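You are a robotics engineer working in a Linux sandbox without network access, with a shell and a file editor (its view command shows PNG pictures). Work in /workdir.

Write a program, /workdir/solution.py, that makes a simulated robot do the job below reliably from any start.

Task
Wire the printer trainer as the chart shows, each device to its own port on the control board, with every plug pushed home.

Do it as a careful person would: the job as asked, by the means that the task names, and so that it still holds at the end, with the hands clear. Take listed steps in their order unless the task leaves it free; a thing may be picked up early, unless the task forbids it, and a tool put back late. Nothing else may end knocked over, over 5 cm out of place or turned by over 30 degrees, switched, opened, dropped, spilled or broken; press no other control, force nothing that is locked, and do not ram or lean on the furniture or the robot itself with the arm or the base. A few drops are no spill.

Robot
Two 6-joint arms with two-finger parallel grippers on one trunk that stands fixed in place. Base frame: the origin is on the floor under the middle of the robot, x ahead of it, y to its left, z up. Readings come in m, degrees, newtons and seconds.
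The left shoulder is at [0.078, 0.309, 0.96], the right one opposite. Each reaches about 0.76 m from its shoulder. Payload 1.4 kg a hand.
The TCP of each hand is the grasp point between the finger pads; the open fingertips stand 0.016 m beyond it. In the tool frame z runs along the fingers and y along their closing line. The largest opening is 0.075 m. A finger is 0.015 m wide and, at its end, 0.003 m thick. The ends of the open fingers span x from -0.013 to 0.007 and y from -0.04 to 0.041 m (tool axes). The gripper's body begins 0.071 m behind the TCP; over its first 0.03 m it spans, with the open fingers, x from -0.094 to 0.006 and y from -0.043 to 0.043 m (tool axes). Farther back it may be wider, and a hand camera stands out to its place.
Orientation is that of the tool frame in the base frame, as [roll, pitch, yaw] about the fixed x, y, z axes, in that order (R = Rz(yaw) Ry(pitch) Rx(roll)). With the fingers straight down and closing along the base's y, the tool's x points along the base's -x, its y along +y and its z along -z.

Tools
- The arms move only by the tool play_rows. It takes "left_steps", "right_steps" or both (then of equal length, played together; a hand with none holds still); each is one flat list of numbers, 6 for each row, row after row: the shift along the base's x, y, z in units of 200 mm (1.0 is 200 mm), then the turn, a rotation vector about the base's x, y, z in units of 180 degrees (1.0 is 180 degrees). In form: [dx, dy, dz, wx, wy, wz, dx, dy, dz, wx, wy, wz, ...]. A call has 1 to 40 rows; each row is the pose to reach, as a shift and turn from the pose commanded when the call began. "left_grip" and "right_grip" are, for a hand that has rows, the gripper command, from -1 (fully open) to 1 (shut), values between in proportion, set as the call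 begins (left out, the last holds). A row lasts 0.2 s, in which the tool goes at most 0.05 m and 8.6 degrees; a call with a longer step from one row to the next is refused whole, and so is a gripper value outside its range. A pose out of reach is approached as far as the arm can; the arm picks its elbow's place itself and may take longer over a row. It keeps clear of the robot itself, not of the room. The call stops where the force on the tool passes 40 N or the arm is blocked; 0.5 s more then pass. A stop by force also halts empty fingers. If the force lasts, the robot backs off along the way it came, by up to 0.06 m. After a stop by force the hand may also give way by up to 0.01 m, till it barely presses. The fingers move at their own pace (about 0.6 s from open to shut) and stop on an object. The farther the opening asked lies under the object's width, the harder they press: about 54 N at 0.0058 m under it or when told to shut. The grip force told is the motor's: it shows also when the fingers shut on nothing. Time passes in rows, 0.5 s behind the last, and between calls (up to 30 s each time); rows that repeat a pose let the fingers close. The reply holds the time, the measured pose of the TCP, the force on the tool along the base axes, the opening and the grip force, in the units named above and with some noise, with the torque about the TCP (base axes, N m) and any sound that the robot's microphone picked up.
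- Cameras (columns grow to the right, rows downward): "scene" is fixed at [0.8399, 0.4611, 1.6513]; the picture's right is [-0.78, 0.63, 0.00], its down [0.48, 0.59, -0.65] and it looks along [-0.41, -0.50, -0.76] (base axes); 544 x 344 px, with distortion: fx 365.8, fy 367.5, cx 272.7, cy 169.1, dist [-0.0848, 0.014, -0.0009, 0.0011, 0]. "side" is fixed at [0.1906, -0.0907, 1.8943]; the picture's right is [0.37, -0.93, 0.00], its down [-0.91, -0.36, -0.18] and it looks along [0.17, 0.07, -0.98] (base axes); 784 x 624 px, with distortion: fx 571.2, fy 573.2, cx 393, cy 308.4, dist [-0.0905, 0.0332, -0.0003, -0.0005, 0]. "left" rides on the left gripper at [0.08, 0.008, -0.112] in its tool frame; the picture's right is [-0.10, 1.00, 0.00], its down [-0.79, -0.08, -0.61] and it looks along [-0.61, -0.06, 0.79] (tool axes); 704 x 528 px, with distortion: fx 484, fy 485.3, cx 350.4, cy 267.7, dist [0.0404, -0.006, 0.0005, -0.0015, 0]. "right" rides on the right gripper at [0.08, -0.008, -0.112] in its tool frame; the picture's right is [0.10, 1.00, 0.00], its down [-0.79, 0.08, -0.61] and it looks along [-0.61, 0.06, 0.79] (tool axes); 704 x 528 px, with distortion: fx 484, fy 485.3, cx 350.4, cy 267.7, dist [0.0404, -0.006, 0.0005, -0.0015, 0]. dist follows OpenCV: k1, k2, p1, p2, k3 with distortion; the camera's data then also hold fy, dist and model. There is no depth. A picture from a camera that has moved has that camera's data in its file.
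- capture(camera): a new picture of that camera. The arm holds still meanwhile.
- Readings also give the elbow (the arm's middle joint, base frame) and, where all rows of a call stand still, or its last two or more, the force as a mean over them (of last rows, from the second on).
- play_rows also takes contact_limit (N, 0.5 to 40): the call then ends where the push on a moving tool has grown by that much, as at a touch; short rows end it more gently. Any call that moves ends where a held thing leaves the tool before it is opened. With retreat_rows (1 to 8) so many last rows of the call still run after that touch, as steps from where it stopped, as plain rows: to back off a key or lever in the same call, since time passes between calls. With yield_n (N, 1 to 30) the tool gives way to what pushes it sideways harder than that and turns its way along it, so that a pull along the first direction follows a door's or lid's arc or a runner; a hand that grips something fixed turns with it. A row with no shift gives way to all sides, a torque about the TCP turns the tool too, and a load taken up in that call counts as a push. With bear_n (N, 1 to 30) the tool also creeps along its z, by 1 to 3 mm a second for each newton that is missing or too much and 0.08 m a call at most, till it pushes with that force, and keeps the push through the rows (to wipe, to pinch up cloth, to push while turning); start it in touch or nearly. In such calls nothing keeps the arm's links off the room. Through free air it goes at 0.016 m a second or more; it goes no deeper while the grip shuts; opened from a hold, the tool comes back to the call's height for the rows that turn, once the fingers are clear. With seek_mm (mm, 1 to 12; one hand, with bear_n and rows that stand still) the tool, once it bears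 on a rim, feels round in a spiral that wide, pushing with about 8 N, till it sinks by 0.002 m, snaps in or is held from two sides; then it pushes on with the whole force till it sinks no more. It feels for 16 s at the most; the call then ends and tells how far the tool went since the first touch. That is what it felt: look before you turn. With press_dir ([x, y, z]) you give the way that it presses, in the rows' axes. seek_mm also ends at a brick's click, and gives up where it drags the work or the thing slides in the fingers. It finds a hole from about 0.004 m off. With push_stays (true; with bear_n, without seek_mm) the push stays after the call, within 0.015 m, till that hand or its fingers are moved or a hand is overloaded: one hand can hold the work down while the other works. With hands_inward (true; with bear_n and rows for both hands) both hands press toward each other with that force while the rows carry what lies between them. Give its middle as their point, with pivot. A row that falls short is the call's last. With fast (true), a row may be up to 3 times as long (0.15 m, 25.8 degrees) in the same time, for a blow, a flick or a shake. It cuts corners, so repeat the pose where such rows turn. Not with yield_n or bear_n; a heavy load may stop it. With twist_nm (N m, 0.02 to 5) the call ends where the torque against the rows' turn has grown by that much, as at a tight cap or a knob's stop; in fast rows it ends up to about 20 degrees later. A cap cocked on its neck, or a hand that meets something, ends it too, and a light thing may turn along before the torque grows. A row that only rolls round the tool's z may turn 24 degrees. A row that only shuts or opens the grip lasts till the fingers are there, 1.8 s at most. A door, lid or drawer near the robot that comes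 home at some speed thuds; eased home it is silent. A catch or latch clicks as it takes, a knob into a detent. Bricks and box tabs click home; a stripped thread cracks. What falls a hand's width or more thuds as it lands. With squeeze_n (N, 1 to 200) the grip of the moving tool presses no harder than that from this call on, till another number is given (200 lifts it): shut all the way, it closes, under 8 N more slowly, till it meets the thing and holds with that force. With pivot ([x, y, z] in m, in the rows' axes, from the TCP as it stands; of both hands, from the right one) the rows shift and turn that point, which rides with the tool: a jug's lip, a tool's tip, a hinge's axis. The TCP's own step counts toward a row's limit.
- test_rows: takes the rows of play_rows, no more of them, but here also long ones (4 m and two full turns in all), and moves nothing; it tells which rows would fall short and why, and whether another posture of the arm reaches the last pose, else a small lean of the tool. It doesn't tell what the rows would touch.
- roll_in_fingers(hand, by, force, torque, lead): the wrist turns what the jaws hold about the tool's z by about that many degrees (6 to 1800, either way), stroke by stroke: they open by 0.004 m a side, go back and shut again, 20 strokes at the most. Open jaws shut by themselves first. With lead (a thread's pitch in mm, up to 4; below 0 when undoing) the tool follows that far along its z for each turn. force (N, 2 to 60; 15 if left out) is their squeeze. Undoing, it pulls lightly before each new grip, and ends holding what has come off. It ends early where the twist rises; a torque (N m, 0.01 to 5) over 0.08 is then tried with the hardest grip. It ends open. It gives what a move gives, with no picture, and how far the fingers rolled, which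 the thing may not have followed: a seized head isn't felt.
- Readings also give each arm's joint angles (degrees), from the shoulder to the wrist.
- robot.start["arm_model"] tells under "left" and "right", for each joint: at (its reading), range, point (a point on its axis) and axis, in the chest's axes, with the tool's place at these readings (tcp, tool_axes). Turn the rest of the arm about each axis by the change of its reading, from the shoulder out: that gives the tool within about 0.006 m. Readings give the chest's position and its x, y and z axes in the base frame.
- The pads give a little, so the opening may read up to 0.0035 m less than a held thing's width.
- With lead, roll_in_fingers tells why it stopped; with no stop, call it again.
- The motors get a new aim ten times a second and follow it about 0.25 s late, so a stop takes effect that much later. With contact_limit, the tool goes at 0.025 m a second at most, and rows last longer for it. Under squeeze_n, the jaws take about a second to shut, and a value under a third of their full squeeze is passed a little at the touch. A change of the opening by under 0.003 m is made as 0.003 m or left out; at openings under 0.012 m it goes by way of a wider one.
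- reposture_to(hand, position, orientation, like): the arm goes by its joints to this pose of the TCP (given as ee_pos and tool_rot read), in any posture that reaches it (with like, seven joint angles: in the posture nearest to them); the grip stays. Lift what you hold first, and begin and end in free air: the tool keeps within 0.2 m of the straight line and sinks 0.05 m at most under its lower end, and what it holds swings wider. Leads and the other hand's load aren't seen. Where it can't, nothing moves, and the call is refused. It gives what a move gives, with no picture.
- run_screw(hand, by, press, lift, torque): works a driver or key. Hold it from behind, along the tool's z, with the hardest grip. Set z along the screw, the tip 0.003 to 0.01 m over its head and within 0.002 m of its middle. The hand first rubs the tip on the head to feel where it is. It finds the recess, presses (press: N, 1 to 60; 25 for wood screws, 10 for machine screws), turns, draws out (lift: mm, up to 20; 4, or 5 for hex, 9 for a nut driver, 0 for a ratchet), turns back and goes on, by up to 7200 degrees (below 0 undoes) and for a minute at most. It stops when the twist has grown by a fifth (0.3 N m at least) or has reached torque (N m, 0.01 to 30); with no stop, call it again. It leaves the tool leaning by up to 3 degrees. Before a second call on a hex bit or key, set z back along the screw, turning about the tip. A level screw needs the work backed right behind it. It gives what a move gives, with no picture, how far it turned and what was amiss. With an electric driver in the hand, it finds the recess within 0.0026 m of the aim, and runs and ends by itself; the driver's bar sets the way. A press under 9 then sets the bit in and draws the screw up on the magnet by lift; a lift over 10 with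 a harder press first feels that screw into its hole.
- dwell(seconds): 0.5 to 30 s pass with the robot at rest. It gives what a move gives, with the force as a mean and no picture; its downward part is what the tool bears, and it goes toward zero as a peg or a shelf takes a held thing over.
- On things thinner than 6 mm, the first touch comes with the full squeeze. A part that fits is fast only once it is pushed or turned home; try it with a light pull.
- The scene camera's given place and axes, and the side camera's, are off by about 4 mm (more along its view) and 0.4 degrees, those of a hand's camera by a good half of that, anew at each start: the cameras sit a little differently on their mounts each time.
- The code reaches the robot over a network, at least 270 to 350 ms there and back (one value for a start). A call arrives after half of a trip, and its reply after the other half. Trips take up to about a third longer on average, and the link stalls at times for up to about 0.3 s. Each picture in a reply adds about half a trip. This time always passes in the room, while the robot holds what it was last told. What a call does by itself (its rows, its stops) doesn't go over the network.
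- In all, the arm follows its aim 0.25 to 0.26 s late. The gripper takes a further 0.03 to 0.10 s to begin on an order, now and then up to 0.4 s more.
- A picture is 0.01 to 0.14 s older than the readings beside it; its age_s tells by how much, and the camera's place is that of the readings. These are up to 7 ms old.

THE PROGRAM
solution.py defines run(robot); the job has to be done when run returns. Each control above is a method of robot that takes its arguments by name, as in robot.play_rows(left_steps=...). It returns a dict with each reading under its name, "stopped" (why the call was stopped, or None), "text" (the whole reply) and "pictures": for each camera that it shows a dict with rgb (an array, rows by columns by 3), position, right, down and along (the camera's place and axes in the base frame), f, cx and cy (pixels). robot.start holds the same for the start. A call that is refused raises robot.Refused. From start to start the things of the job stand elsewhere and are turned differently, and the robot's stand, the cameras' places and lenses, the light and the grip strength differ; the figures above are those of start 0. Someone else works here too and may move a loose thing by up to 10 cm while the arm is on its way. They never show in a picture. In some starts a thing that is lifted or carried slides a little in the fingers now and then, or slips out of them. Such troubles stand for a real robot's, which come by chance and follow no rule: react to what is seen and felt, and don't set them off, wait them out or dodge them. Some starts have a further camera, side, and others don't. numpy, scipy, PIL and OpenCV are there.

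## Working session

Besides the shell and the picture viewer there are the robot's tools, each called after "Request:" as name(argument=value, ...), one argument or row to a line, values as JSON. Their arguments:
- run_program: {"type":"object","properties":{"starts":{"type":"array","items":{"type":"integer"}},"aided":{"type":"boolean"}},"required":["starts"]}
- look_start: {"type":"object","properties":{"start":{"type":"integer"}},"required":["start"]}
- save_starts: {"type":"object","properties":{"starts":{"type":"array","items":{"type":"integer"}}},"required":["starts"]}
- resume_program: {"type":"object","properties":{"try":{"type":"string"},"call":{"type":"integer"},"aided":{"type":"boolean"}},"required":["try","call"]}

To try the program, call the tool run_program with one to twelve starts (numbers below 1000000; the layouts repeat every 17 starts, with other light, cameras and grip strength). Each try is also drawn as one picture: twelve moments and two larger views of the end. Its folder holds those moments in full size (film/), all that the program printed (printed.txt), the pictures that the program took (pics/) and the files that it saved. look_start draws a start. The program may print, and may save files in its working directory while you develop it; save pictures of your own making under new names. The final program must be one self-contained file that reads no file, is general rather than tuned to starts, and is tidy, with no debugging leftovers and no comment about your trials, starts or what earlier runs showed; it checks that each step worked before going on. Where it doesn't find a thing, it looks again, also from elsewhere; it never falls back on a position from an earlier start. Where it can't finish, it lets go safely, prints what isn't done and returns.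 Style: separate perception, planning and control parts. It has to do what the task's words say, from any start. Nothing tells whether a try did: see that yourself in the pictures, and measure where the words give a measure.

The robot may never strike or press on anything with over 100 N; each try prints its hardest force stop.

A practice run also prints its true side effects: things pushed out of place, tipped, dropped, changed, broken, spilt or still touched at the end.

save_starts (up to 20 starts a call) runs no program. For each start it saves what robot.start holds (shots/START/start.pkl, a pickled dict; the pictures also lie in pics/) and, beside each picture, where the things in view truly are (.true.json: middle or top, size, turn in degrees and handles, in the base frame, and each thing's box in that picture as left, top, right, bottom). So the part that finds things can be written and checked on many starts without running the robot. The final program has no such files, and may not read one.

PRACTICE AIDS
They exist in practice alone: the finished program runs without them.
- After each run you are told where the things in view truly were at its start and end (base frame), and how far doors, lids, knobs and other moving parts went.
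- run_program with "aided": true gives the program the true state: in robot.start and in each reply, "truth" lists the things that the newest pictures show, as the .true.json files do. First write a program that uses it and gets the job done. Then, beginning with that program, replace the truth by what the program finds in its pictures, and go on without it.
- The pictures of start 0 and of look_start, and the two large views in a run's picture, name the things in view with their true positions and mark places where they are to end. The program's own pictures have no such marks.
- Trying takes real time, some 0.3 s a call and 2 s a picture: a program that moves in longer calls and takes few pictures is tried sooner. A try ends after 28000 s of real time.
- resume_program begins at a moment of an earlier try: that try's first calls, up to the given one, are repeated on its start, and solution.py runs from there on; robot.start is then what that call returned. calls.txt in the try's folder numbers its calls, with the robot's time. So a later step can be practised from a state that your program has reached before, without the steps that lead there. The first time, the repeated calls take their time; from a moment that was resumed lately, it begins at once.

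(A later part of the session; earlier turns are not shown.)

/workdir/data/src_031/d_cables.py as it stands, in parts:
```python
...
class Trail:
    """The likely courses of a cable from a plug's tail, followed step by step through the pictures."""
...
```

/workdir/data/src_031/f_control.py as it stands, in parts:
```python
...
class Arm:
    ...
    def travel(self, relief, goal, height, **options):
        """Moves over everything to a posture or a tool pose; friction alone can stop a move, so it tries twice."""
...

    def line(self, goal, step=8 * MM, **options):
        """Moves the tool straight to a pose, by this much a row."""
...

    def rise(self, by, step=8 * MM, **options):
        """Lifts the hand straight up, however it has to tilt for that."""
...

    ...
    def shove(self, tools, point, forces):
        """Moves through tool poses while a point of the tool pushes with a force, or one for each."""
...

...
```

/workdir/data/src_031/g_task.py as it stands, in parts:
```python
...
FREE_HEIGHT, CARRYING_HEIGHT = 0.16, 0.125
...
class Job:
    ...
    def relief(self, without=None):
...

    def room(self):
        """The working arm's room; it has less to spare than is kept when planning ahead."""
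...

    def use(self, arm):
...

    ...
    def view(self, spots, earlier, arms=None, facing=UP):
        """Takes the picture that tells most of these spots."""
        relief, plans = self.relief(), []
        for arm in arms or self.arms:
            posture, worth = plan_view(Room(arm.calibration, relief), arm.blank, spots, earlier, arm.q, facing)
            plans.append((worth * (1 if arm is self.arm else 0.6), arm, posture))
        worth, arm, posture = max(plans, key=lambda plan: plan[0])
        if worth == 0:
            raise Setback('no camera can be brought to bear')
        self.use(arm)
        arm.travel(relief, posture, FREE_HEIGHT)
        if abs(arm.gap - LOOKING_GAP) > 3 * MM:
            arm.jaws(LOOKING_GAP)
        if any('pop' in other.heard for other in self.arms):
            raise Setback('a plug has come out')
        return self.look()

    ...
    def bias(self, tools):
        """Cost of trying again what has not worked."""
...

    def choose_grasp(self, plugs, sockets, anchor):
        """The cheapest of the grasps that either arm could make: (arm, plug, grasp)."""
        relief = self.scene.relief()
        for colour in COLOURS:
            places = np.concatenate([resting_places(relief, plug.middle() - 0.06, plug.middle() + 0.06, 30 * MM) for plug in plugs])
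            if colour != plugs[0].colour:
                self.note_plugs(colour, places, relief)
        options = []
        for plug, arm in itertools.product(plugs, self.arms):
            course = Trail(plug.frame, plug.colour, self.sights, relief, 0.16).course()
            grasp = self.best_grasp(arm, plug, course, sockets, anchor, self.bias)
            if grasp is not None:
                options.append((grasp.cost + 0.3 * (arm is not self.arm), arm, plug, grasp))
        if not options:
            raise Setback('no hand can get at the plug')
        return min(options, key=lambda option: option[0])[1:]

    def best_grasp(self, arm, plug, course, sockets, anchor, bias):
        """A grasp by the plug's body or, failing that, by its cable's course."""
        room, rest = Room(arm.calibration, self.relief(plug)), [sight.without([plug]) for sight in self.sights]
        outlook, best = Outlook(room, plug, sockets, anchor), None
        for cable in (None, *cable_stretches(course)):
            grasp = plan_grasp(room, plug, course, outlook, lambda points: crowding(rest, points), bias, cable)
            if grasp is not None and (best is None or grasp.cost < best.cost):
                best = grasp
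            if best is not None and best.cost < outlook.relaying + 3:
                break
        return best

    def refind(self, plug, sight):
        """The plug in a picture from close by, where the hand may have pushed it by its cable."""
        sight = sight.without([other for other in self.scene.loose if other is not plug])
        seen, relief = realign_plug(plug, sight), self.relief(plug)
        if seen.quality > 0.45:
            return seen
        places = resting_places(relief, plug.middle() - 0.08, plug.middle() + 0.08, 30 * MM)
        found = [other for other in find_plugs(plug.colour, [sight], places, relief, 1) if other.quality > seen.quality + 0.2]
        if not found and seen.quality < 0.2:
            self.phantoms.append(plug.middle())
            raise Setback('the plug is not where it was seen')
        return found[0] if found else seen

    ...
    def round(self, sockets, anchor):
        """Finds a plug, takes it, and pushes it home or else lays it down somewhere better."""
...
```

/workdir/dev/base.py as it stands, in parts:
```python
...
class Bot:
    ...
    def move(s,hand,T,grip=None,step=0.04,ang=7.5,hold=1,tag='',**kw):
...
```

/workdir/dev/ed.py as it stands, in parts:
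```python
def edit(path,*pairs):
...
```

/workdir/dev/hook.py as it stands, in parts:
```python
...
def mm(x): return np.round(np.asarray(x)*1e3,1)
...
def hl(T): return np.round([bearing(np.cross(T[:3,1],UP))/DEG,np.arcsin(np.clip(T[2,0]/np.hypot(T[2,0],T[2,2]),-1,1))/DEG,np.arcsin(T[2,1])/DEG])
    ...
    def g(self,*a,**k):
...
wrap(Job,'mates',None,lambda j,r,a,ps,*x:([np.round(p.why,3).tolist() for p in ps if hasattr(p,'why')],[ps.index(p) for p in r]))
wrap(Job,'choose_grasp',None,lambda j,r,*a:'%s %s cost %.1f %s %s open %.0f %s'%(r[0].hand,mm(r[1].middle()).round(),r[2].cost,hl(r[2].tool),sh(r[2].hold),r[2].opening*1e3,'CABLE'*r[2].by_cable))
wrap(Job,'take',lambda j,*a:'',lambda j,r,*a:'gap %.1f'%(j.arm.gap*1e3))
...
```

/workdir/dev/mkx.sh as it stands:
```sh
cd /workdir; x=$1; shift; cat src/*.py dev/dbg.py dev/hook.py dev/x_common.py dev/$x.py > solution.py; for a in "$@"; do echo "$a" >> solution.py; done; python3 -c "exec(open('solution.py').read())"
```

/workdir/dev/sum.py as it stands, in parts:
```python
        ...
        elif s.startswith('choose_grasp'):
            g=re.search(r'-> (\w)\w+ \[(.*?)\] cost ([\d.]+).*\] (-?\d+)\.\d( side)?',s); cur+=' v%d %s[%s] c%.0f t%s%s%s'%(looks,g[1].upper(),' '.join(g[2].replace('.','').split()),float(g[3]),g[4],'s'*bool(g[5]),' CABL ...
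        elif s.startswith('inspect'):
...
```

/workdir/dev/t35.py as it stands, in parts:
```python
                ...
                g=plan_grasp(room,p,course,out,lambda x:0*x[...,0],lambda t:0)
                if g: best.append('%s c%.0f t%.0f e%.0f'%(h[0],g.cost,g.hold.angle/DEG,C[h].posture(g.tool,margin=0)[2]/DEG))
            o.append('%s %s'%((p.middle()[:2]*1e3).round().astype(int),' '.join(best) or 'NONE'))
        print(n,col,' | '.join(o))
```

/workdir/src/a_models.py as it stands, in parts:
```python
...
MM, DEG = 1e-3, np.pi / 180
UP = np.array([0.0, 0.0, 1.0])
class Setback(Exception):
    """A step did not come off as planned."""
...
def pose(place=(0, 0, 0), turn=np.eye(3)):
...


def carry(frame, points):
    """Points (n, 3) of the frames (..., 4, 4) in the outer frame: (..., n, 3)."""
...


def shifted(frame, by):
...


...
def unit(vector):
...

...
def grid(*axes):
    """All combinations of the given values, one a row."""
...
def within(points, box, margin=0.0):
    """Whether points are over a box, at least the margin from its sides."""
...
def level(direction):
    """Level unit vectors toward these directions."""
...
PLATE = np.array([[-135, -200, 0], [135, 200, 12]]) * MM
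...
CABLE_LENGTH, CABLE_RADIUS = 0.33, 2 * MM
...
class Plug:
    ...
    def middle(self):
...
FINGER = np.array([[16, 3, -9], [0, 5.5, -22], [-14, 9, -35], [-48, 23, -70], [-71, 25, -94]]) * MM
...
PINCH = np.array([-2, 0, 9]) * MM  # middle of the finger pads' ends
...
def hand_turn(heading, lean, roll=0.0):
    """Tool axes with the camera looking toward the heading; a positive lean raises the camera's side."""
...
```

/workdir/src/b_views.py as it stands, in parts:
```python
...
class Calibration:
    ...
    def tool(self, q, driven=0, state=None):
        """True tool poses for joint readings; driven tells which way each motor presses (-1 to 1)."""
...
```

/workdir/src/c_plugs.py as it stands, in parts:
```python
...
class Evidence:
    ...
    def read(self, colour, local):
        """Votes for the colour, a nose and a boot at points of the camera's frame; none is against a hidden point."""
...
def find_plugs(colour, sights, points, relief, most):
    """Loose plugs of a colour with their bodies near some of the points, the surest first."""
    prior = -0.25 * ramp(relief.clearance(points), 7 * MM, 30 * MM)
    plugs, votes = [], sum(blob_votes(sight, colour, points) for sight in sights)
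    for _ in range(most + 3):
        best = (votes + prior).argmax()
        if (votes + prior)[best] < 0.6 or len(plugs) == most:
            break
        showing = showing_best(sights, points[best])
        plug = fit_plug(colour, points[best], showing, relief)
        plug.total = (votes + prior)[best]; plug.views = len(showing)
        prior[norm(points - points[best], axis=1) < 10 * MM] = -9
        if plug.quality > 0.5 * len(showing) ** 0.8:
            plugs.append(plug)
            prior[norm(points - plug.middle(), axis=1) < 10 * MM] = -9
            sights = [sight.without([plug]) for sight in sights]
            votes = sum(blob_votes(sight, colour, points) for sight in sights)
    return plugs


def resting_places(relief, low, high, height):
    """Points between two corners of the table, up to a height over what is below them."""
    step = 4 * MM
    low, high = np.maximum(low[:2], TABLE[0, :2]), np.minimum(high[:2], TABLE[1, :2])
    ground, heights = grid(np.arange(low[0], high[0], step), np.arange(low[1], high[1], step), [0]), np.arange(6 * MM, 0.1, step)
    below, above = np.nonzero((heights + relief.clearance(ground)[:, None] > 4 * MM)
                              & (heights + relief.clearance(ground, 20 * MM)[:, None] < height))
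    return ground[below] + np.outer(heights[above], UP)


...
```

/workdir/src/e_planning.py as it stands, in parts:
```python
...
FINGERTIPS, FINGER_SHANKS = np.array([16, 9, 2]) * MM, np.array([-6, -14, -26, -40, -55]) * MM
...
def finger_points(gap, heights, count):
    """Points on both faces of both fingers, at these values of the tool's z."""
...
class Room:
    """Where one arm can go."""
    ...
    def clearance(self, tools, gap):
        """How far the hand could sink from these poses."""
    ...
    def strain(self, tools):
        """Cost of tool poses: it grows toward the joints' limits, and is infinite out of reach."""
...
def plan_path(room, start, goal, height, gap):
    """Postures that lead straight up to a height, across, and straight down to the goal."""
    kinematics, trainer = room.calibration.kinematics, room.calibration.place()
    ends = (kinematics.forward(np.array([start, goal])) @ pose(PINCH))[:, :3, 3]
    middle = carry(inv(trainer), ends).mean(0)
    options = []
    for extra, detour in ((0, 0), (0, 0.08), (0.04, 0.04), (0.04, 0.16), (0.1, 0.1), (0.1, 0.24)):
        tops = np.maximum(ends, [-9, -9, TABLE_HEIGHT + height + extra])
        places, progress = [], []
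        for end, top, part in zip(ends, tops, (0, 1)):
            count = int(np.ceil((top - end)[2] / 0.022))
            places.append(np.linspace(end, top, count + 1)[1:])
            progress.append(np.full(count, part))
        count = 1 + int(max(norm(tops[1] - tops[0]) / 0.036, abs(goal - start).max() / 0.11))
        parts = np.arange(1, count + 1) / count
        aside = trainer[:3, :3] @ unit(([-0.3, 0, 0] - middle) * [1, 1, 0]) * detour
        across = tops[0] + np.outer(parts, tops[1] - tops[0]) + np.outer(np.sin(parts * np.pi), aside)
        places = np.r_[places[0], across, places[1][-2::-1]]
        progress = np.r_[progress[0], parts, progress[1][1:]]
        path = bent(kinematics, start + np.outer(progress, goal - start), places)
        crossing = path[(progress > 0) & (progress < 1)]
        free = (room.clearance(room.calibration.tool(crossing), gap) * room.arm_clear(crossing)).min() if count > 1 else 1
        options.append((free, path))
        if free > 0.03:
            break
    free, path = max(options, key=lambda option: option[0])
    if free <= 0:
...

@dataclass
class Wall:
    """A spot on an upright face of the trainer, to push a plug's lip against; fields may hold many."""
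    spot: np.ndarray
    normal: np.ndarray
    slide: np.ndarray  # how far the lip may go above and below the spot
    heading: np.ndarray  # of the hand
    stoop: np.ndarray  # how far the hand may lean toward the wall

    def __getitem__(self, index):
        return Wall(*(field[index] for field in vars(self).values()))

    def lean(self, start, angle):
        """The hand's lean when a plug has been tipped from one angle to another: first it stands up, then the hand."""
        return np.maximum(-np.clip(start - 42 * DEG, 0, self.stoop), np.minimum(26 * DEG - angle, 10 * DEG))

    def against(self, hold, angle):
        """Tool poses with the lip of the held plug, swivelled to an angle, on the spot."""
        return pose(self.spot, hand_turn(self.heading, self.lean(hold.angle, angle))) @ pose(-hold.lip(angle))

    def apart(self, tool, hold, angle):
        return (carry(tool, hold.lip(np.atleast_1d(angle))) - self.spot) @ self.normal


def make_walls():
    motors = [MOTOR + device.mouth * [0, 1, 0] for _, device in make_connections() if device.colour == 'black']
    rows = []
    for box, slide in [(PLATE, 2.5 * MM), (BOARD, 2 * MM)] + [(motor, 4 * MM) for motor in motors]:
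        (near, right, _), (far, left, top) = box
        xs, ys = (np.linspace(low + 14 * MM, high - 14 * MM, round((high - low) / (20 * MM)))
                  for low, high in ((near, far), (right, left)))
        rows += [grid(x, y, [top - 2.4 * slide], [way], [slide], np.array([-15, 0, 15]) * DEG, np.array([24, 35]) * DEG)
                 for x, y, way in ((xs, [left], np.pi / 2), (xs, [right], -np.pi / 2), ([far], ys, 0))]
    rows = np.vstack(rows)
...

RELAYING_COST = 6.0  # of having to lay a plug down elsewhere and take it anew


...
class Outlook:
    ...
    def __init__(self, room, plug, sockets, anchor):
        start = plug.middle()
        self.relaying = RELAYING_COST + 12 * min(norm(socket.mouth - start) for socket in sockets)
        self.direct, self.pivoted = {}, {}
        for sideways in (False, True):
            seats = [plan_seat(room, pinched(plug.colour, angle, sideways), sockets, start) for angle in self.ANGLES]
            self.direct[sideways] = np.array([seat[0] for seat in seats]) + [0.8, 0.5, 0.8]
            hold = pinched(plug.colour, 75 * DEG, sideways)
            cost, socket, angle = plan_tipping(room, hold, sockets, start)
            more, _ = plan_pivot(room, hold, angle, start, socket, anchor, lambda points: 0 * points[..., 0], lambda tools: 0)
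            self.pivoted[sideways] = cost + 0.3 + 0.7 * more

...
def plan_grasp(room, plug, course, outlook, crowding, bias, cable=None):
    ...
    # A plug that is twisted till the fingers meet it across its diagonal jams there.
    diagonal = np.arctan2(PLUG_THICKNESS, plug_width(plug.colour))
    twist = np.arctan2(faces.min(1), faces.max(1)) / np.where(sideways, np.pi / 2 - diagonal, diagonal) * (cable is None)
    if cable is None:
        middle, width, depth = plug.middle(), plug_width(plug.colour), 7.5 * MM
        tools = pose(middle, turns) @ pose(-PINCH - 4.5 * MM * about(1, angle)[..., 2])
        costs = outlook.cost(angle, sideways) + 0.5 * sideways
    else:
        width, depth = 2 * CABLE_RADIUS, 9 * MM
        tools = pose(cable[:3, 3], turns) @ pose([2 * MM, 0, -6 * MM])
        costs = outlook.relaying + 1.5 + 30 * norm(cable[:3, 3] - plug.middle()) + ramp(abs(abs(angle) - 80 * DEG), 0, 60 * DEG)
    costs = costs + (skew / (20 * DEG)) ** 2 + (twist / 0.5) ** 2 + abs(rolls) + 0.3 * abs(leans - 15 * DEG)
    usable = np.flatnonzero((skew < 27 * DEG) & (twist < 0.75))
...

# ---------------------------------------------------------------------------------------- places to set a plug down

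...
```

```bash
cd /workdir; cat > /tmp/e7.py <<'EOF'
exec(open('/workdir/dev/ed.py').read())
edit('src/c_plugs.py','''    below, above = np.nonzero((heights''','''    ground = ground[within(ground, PLATE) | (relief.clearance(ground) > -1 * MM)]
    below, above = np.nonzero((heights''',
'if plug.quality > 0.5 * len(showing) ** 0.8:','if plug.quality > 0.5 * len(showing) ** 0.8 and (within(plug.middle(), PLATE, -10 * MM)\n                                                          or relief.clearance(plug.middle()) > max(plug.middle()[2] - 1 * MM, 0)):')
edit('src/e_planning.py','width, depth = 2 * CABLE_RADIUS, 9 * MM','width, depth = 2 * CABLE_RADIUS, 6.5 * MM',
'''# ---------------------------------------------------------------------------------------- places to set''','''@dataclass
class Rake:
    """Tool poses along which the shut fingertips draw a cable, and so its plug, toward open ground."""
    tools: np.ndarray
    push: float  # on the ground
    cost: float


def plan_rake(room, course, bias):
    """The best way to rake a plug by the course of its cable; else None."""
    index, direction, length, *turns = grid(np.arange(3, 13, 3), np.arange(0, 360, 30) * DEG, [0.05, 0.09], np.arange(-120, 121, 30) * DEG,
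                                            np.array([-35, -15, 10]) * DEG, np.array([-25, 0, 25]) * DEG).T
    index, ways = index.astype(int), level(direction)
    points, along = course[index], unit(course[index + 1] - course[index - 1])
    tools = pose(points - 17 * MM * ways - 12 * MM * UP, hand_turn(*turns)) @ pose([1.5 * MM, 0, -FINGER[0, 0]])
    goal = [-0.05, 0.25 * np.sign(course[0, 1]), 0]
    costs = (2 * (ways * along).sum(1) ** 2 + 0.05 * index + 0.5 * abs(turns[2]) + bias(tools)
             + 15 * (norm(points + length[:, None] * ways - goal, axis=1) - norm(points - goal, axis=1) + 0.09))
    costs += room.strain(shifted(tools, 12 * MM * UP))
    usable = np.argsort(costs)[:min(np.isfinite(costs).sum(), 1200)]
    if not len(usable):
        return None
    strokes = np.linspace(0, 1, 9)[:, None, None] * (length[:, None] * ways)[usable]
    tools = shifted(np.broadcast_to(tools[usable], (9, len(usable), 4, 4)), strokes)
    lift = np.maximum(-room.clearance(tools, 0).min(0), 0)
    tools = shifted(tools, lift[:, None] * UP)
    depth = points[usable, 2] - carry(tools[0], finger_points(0, FINGERTIPS[:1], 2))[..., 2].min(1)
    costs = costs[usable] + room.strain(tools[-1]) + np.where(depth > 0.5 * MM, 0, np.inf)
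    best = costs.argmin()
    return Rake(tools[:, best], 3.0 * (depth[best] < 6 * MM), costs[best]) if np.isfinite(costs[best]) else None


# ---------------------------------------------------------------------------------------- places to set''')
edit('src/g_task.py',('''        options = []
        for plug, arm in''','''    def best_grasp'''),'''        options = []
        for plug, arm in itertools.product(plugs, self.arms):
            course = Trail(plug.frame, plug.colour, self.sights, relief, 0.16).course()
            moves = [self.best_grasp(arm, plug, course, sockets, anchor, self.bias)]
            raking = relaying_cost(plug, sockets) + 2
            if moves[0] is None or moves[0].cost > raking:
                rake = plan_rake(Room(arm.calibration, self.relief(plug)), course, self.bias)
                moves.append(rake and replace(rake, cost=raking + rake.cost))
            options += [(move.cost + 0.3 * (arm is not self.arm), arm, plug, move) for move in moves if move is not None]
        if not options:
            raise Setback('no hand can get at the plug')
        return min(options, key=lambda option: option[0])[1:]

''','''"""The cheapest of the grasps that either arm could make: (arm, plug, grasp)."""''','''"""The cheapest of the grasps and rakes that either arm could make: (arm, plug, grasp or rake)."""''',
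'''    def refind(''','''    def rake(self, rake):
        arm = self.arm
        self.spent.append(rake.tools[0])
        arm.travel(self.relief(), shifted(rake.tools[0], 20 * MM * UP), FREE_HEIGHT, opening=0)
        arm.line(shifted(rake.tools[0], 4 * MM * UP), 6 * MM)
        try:
            arm.shove(rake.tools[np.r_[0, 0, 0:len(rake.tools)]], PINCH, -rake.push * UP)
            arm.line(shifted(arm.tool(), (rake.tools[-3] - rake.tools[-1])[:3, 3] + 3 * MM * UP), hold=0)
        finally:
            arm.rise(0.04)

    def refind(''',
'''        self.use(arm)
        self.spent.append(grasp.tool)
''','''        self.use(arm)
        if isinstance(grasp, Rake):
            return self.rake(grasp)
        self.spent.append(grasp.tool)
''')
edit('src/e_planning.py','''RELAYING_COST = 6.0  # of having to lay a plug down elsewhere and take it anew
''','''def relaying_cost(plug, sockets):
    """Cost of having to bring a plug elsewhere and take it anew."""
    return 6 + 12 * min(norm(socket.mouth - plug.middle()) for socket in sockets)
''','self.relaying = RELAYING_COST + 12 * min(norm(socket.mouth - start) for socket in sockets)','self.relaying = relaying_cost(plug, sockets)')
edit('dev/hook.py',"lambda j,r,*a:'%s %s cost %.1f %s %s open","lambda j,r,*a:'%s %s cost %.1f ] 0.0 RAKE %s %s %s'%(r[0].hand,mm(r[1].middle()).round(),r[2].cost,hl(r[2].tools[0]),mm(r[2].tools[0][:3,3]),mm(r[2].tools[-1][:3,3])) if isinstance(r[2],Rake) else '%s %s cost %.1f %s %s open")
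edit('dev/sum.py',"' CABLE'*('CABLE' in s))","' CABLE'*('CABLE' in s)+' RAKE'*('RAKE' in s))")
edit('dev/t35.py',"                if g: best","""                t=time.time(); r=plan_rake(room,course,lambda t:0); t=time.time()-t
                if r and (not g or g.cost>out.relaying+2+r.cost): best.append('%s RAKE c%.0f %s'%(h[0],out.relaying+2+r.cost,((r.tools[-1]-r.tools[0])[:2,3]*1e3).round()))
                if g: best""","        print(n,col,","        if 'RAKE' in ''.join(o) or 'NONE' in ''.join(o): print(n,col,round(t,2),")
EOF
python3 /tmp/e7.py; python3 dev/t35.py
```

```text
0 red 0.19 [116 259] l RAKE c13 [-90.   0.] l c16 t88 e36 | [155 252] l RAKE c14 [-90.   0.] l c18 t-79 e39
1 red 0.13 [132 279] l c13 t125 e44 | [164 254] l RAKE c14 [-78.  45.]
2 red 0.12 [228 222] r RAKE c14 [-78.  45.] r c15 t125 e37 l RAKE c15 [-90.   0.]
3 red 0.23 [ 78 301] r c13 t115 e55 l c11 t75 e71 | [117 292] r RAKE c14 [-90.   0.] r c15 t115 e38 l c12 t75 e47
4 red 0.22 [ 83 248] r c11 t98 e44 l c11 t-65 e56 | [120 261] r RAKE c14 [-78. -45.] l c12 t-55 e58
7 red 0.17 [152 203] l RAKE c13 [-78.  45.]
8 red 0.21 [175 210] r RAKE c14 [-90.   0.] r c14 t125 e37 l RAKE c13 [-90.   0.] l c15 t88 e42
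9 blue 0.11 [ 211 -214] r RAKE c12 [-78. -45.] r c14 t108 e45
10 red 0.13 [162 197] NONE | [131 222] l RAKE c14 [-78.  45.]
11 red 0.27 [ 83 250] r RAKE c15 [-78.  45.] l c11 t-75 e51 | [123 256] l c12 t65 e54
12 red 0.22 [128 288] r RAKE c14 [-90.   0.] r c15 t128 e38 l c11 t65 e70
13 red 0.23 [102 239] r c11 t98 e50 l c11 t75 e50 | [142 238] r RAKE c13 [-90.   0.] r c13 t125 e43 l c12 t-55 e58
14 red 0.21 [178 237] l c13 t-55 e46 | [218 242] l RAKE c14 [-90.   0.] l c15 t75 e40
16 red 0.21 [133 286] l c13 t55 e34 | [171 298] l RAKE c14 [-78. -45.]
```

```bash
cd /workdir && wc -l src/*.py && ls dev runs | head -100 && cat dev/mk3.sh
```

```text
   418 src/a_models.py
   282 src/b_views.py
   455 src/c_plugs.py
    84 src/d_cables.py
   474 src/e_planning.py
   227 src/f_control.py
   566 src/g_task.py
  2506 total
dev:
base.py
bot2.py
cam.py
crop.py
dbg.py
e1.py
e10.py
e11.py
e12.py
e13.py
e2.py
e3.py
e4.py
e5.py
e6.py
e7.py
e8.py
e9.py
ed.py
hc.py
hook.py
kin.py
lg.sh
load.py
mk.sh
mk2.sh
mk3.sh
mkhold.py
mkx.sh
mont.py
piv.py
prof.py
rig.py
rl.py
sum.py
t1.py
t10.py
t11.py
t12.py
t13.py
t14.py
t15.py
t16.py
t17.py
t18.py
t19.py
t2.py
t20.py
t21.py
t22.py
t23.py
t24.py
t25.py
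t26.py
t27.py
t28.py
t29.py
t3.py
t30.py
t31.py
t32.py
t33.py
t34.py
t35.py
t4.py
t5.py
t6.py
t7.py
t8.py
t9.py
t_body.py
t_body2.py
t_reg.py
track.py
trainers.pkl
util.py
x1.py
x2.py
x_body.py
x_common.py

runs:
002_start0
003_start0
004_start0
004_start17
005_start0
006_start0
007_start0
008_start0
009_start0
010_start0
011_start0
012_start0
013_start0
013_start1
013_start2
013_start3
014_start10
cd /workdir; cat src/*.py dev/dbg.py dev/hook.py > solution.py; for a in "$@"; do echo "$a" >> solution.py; done; python3 -c "exec(open('solution.py').read())"
```

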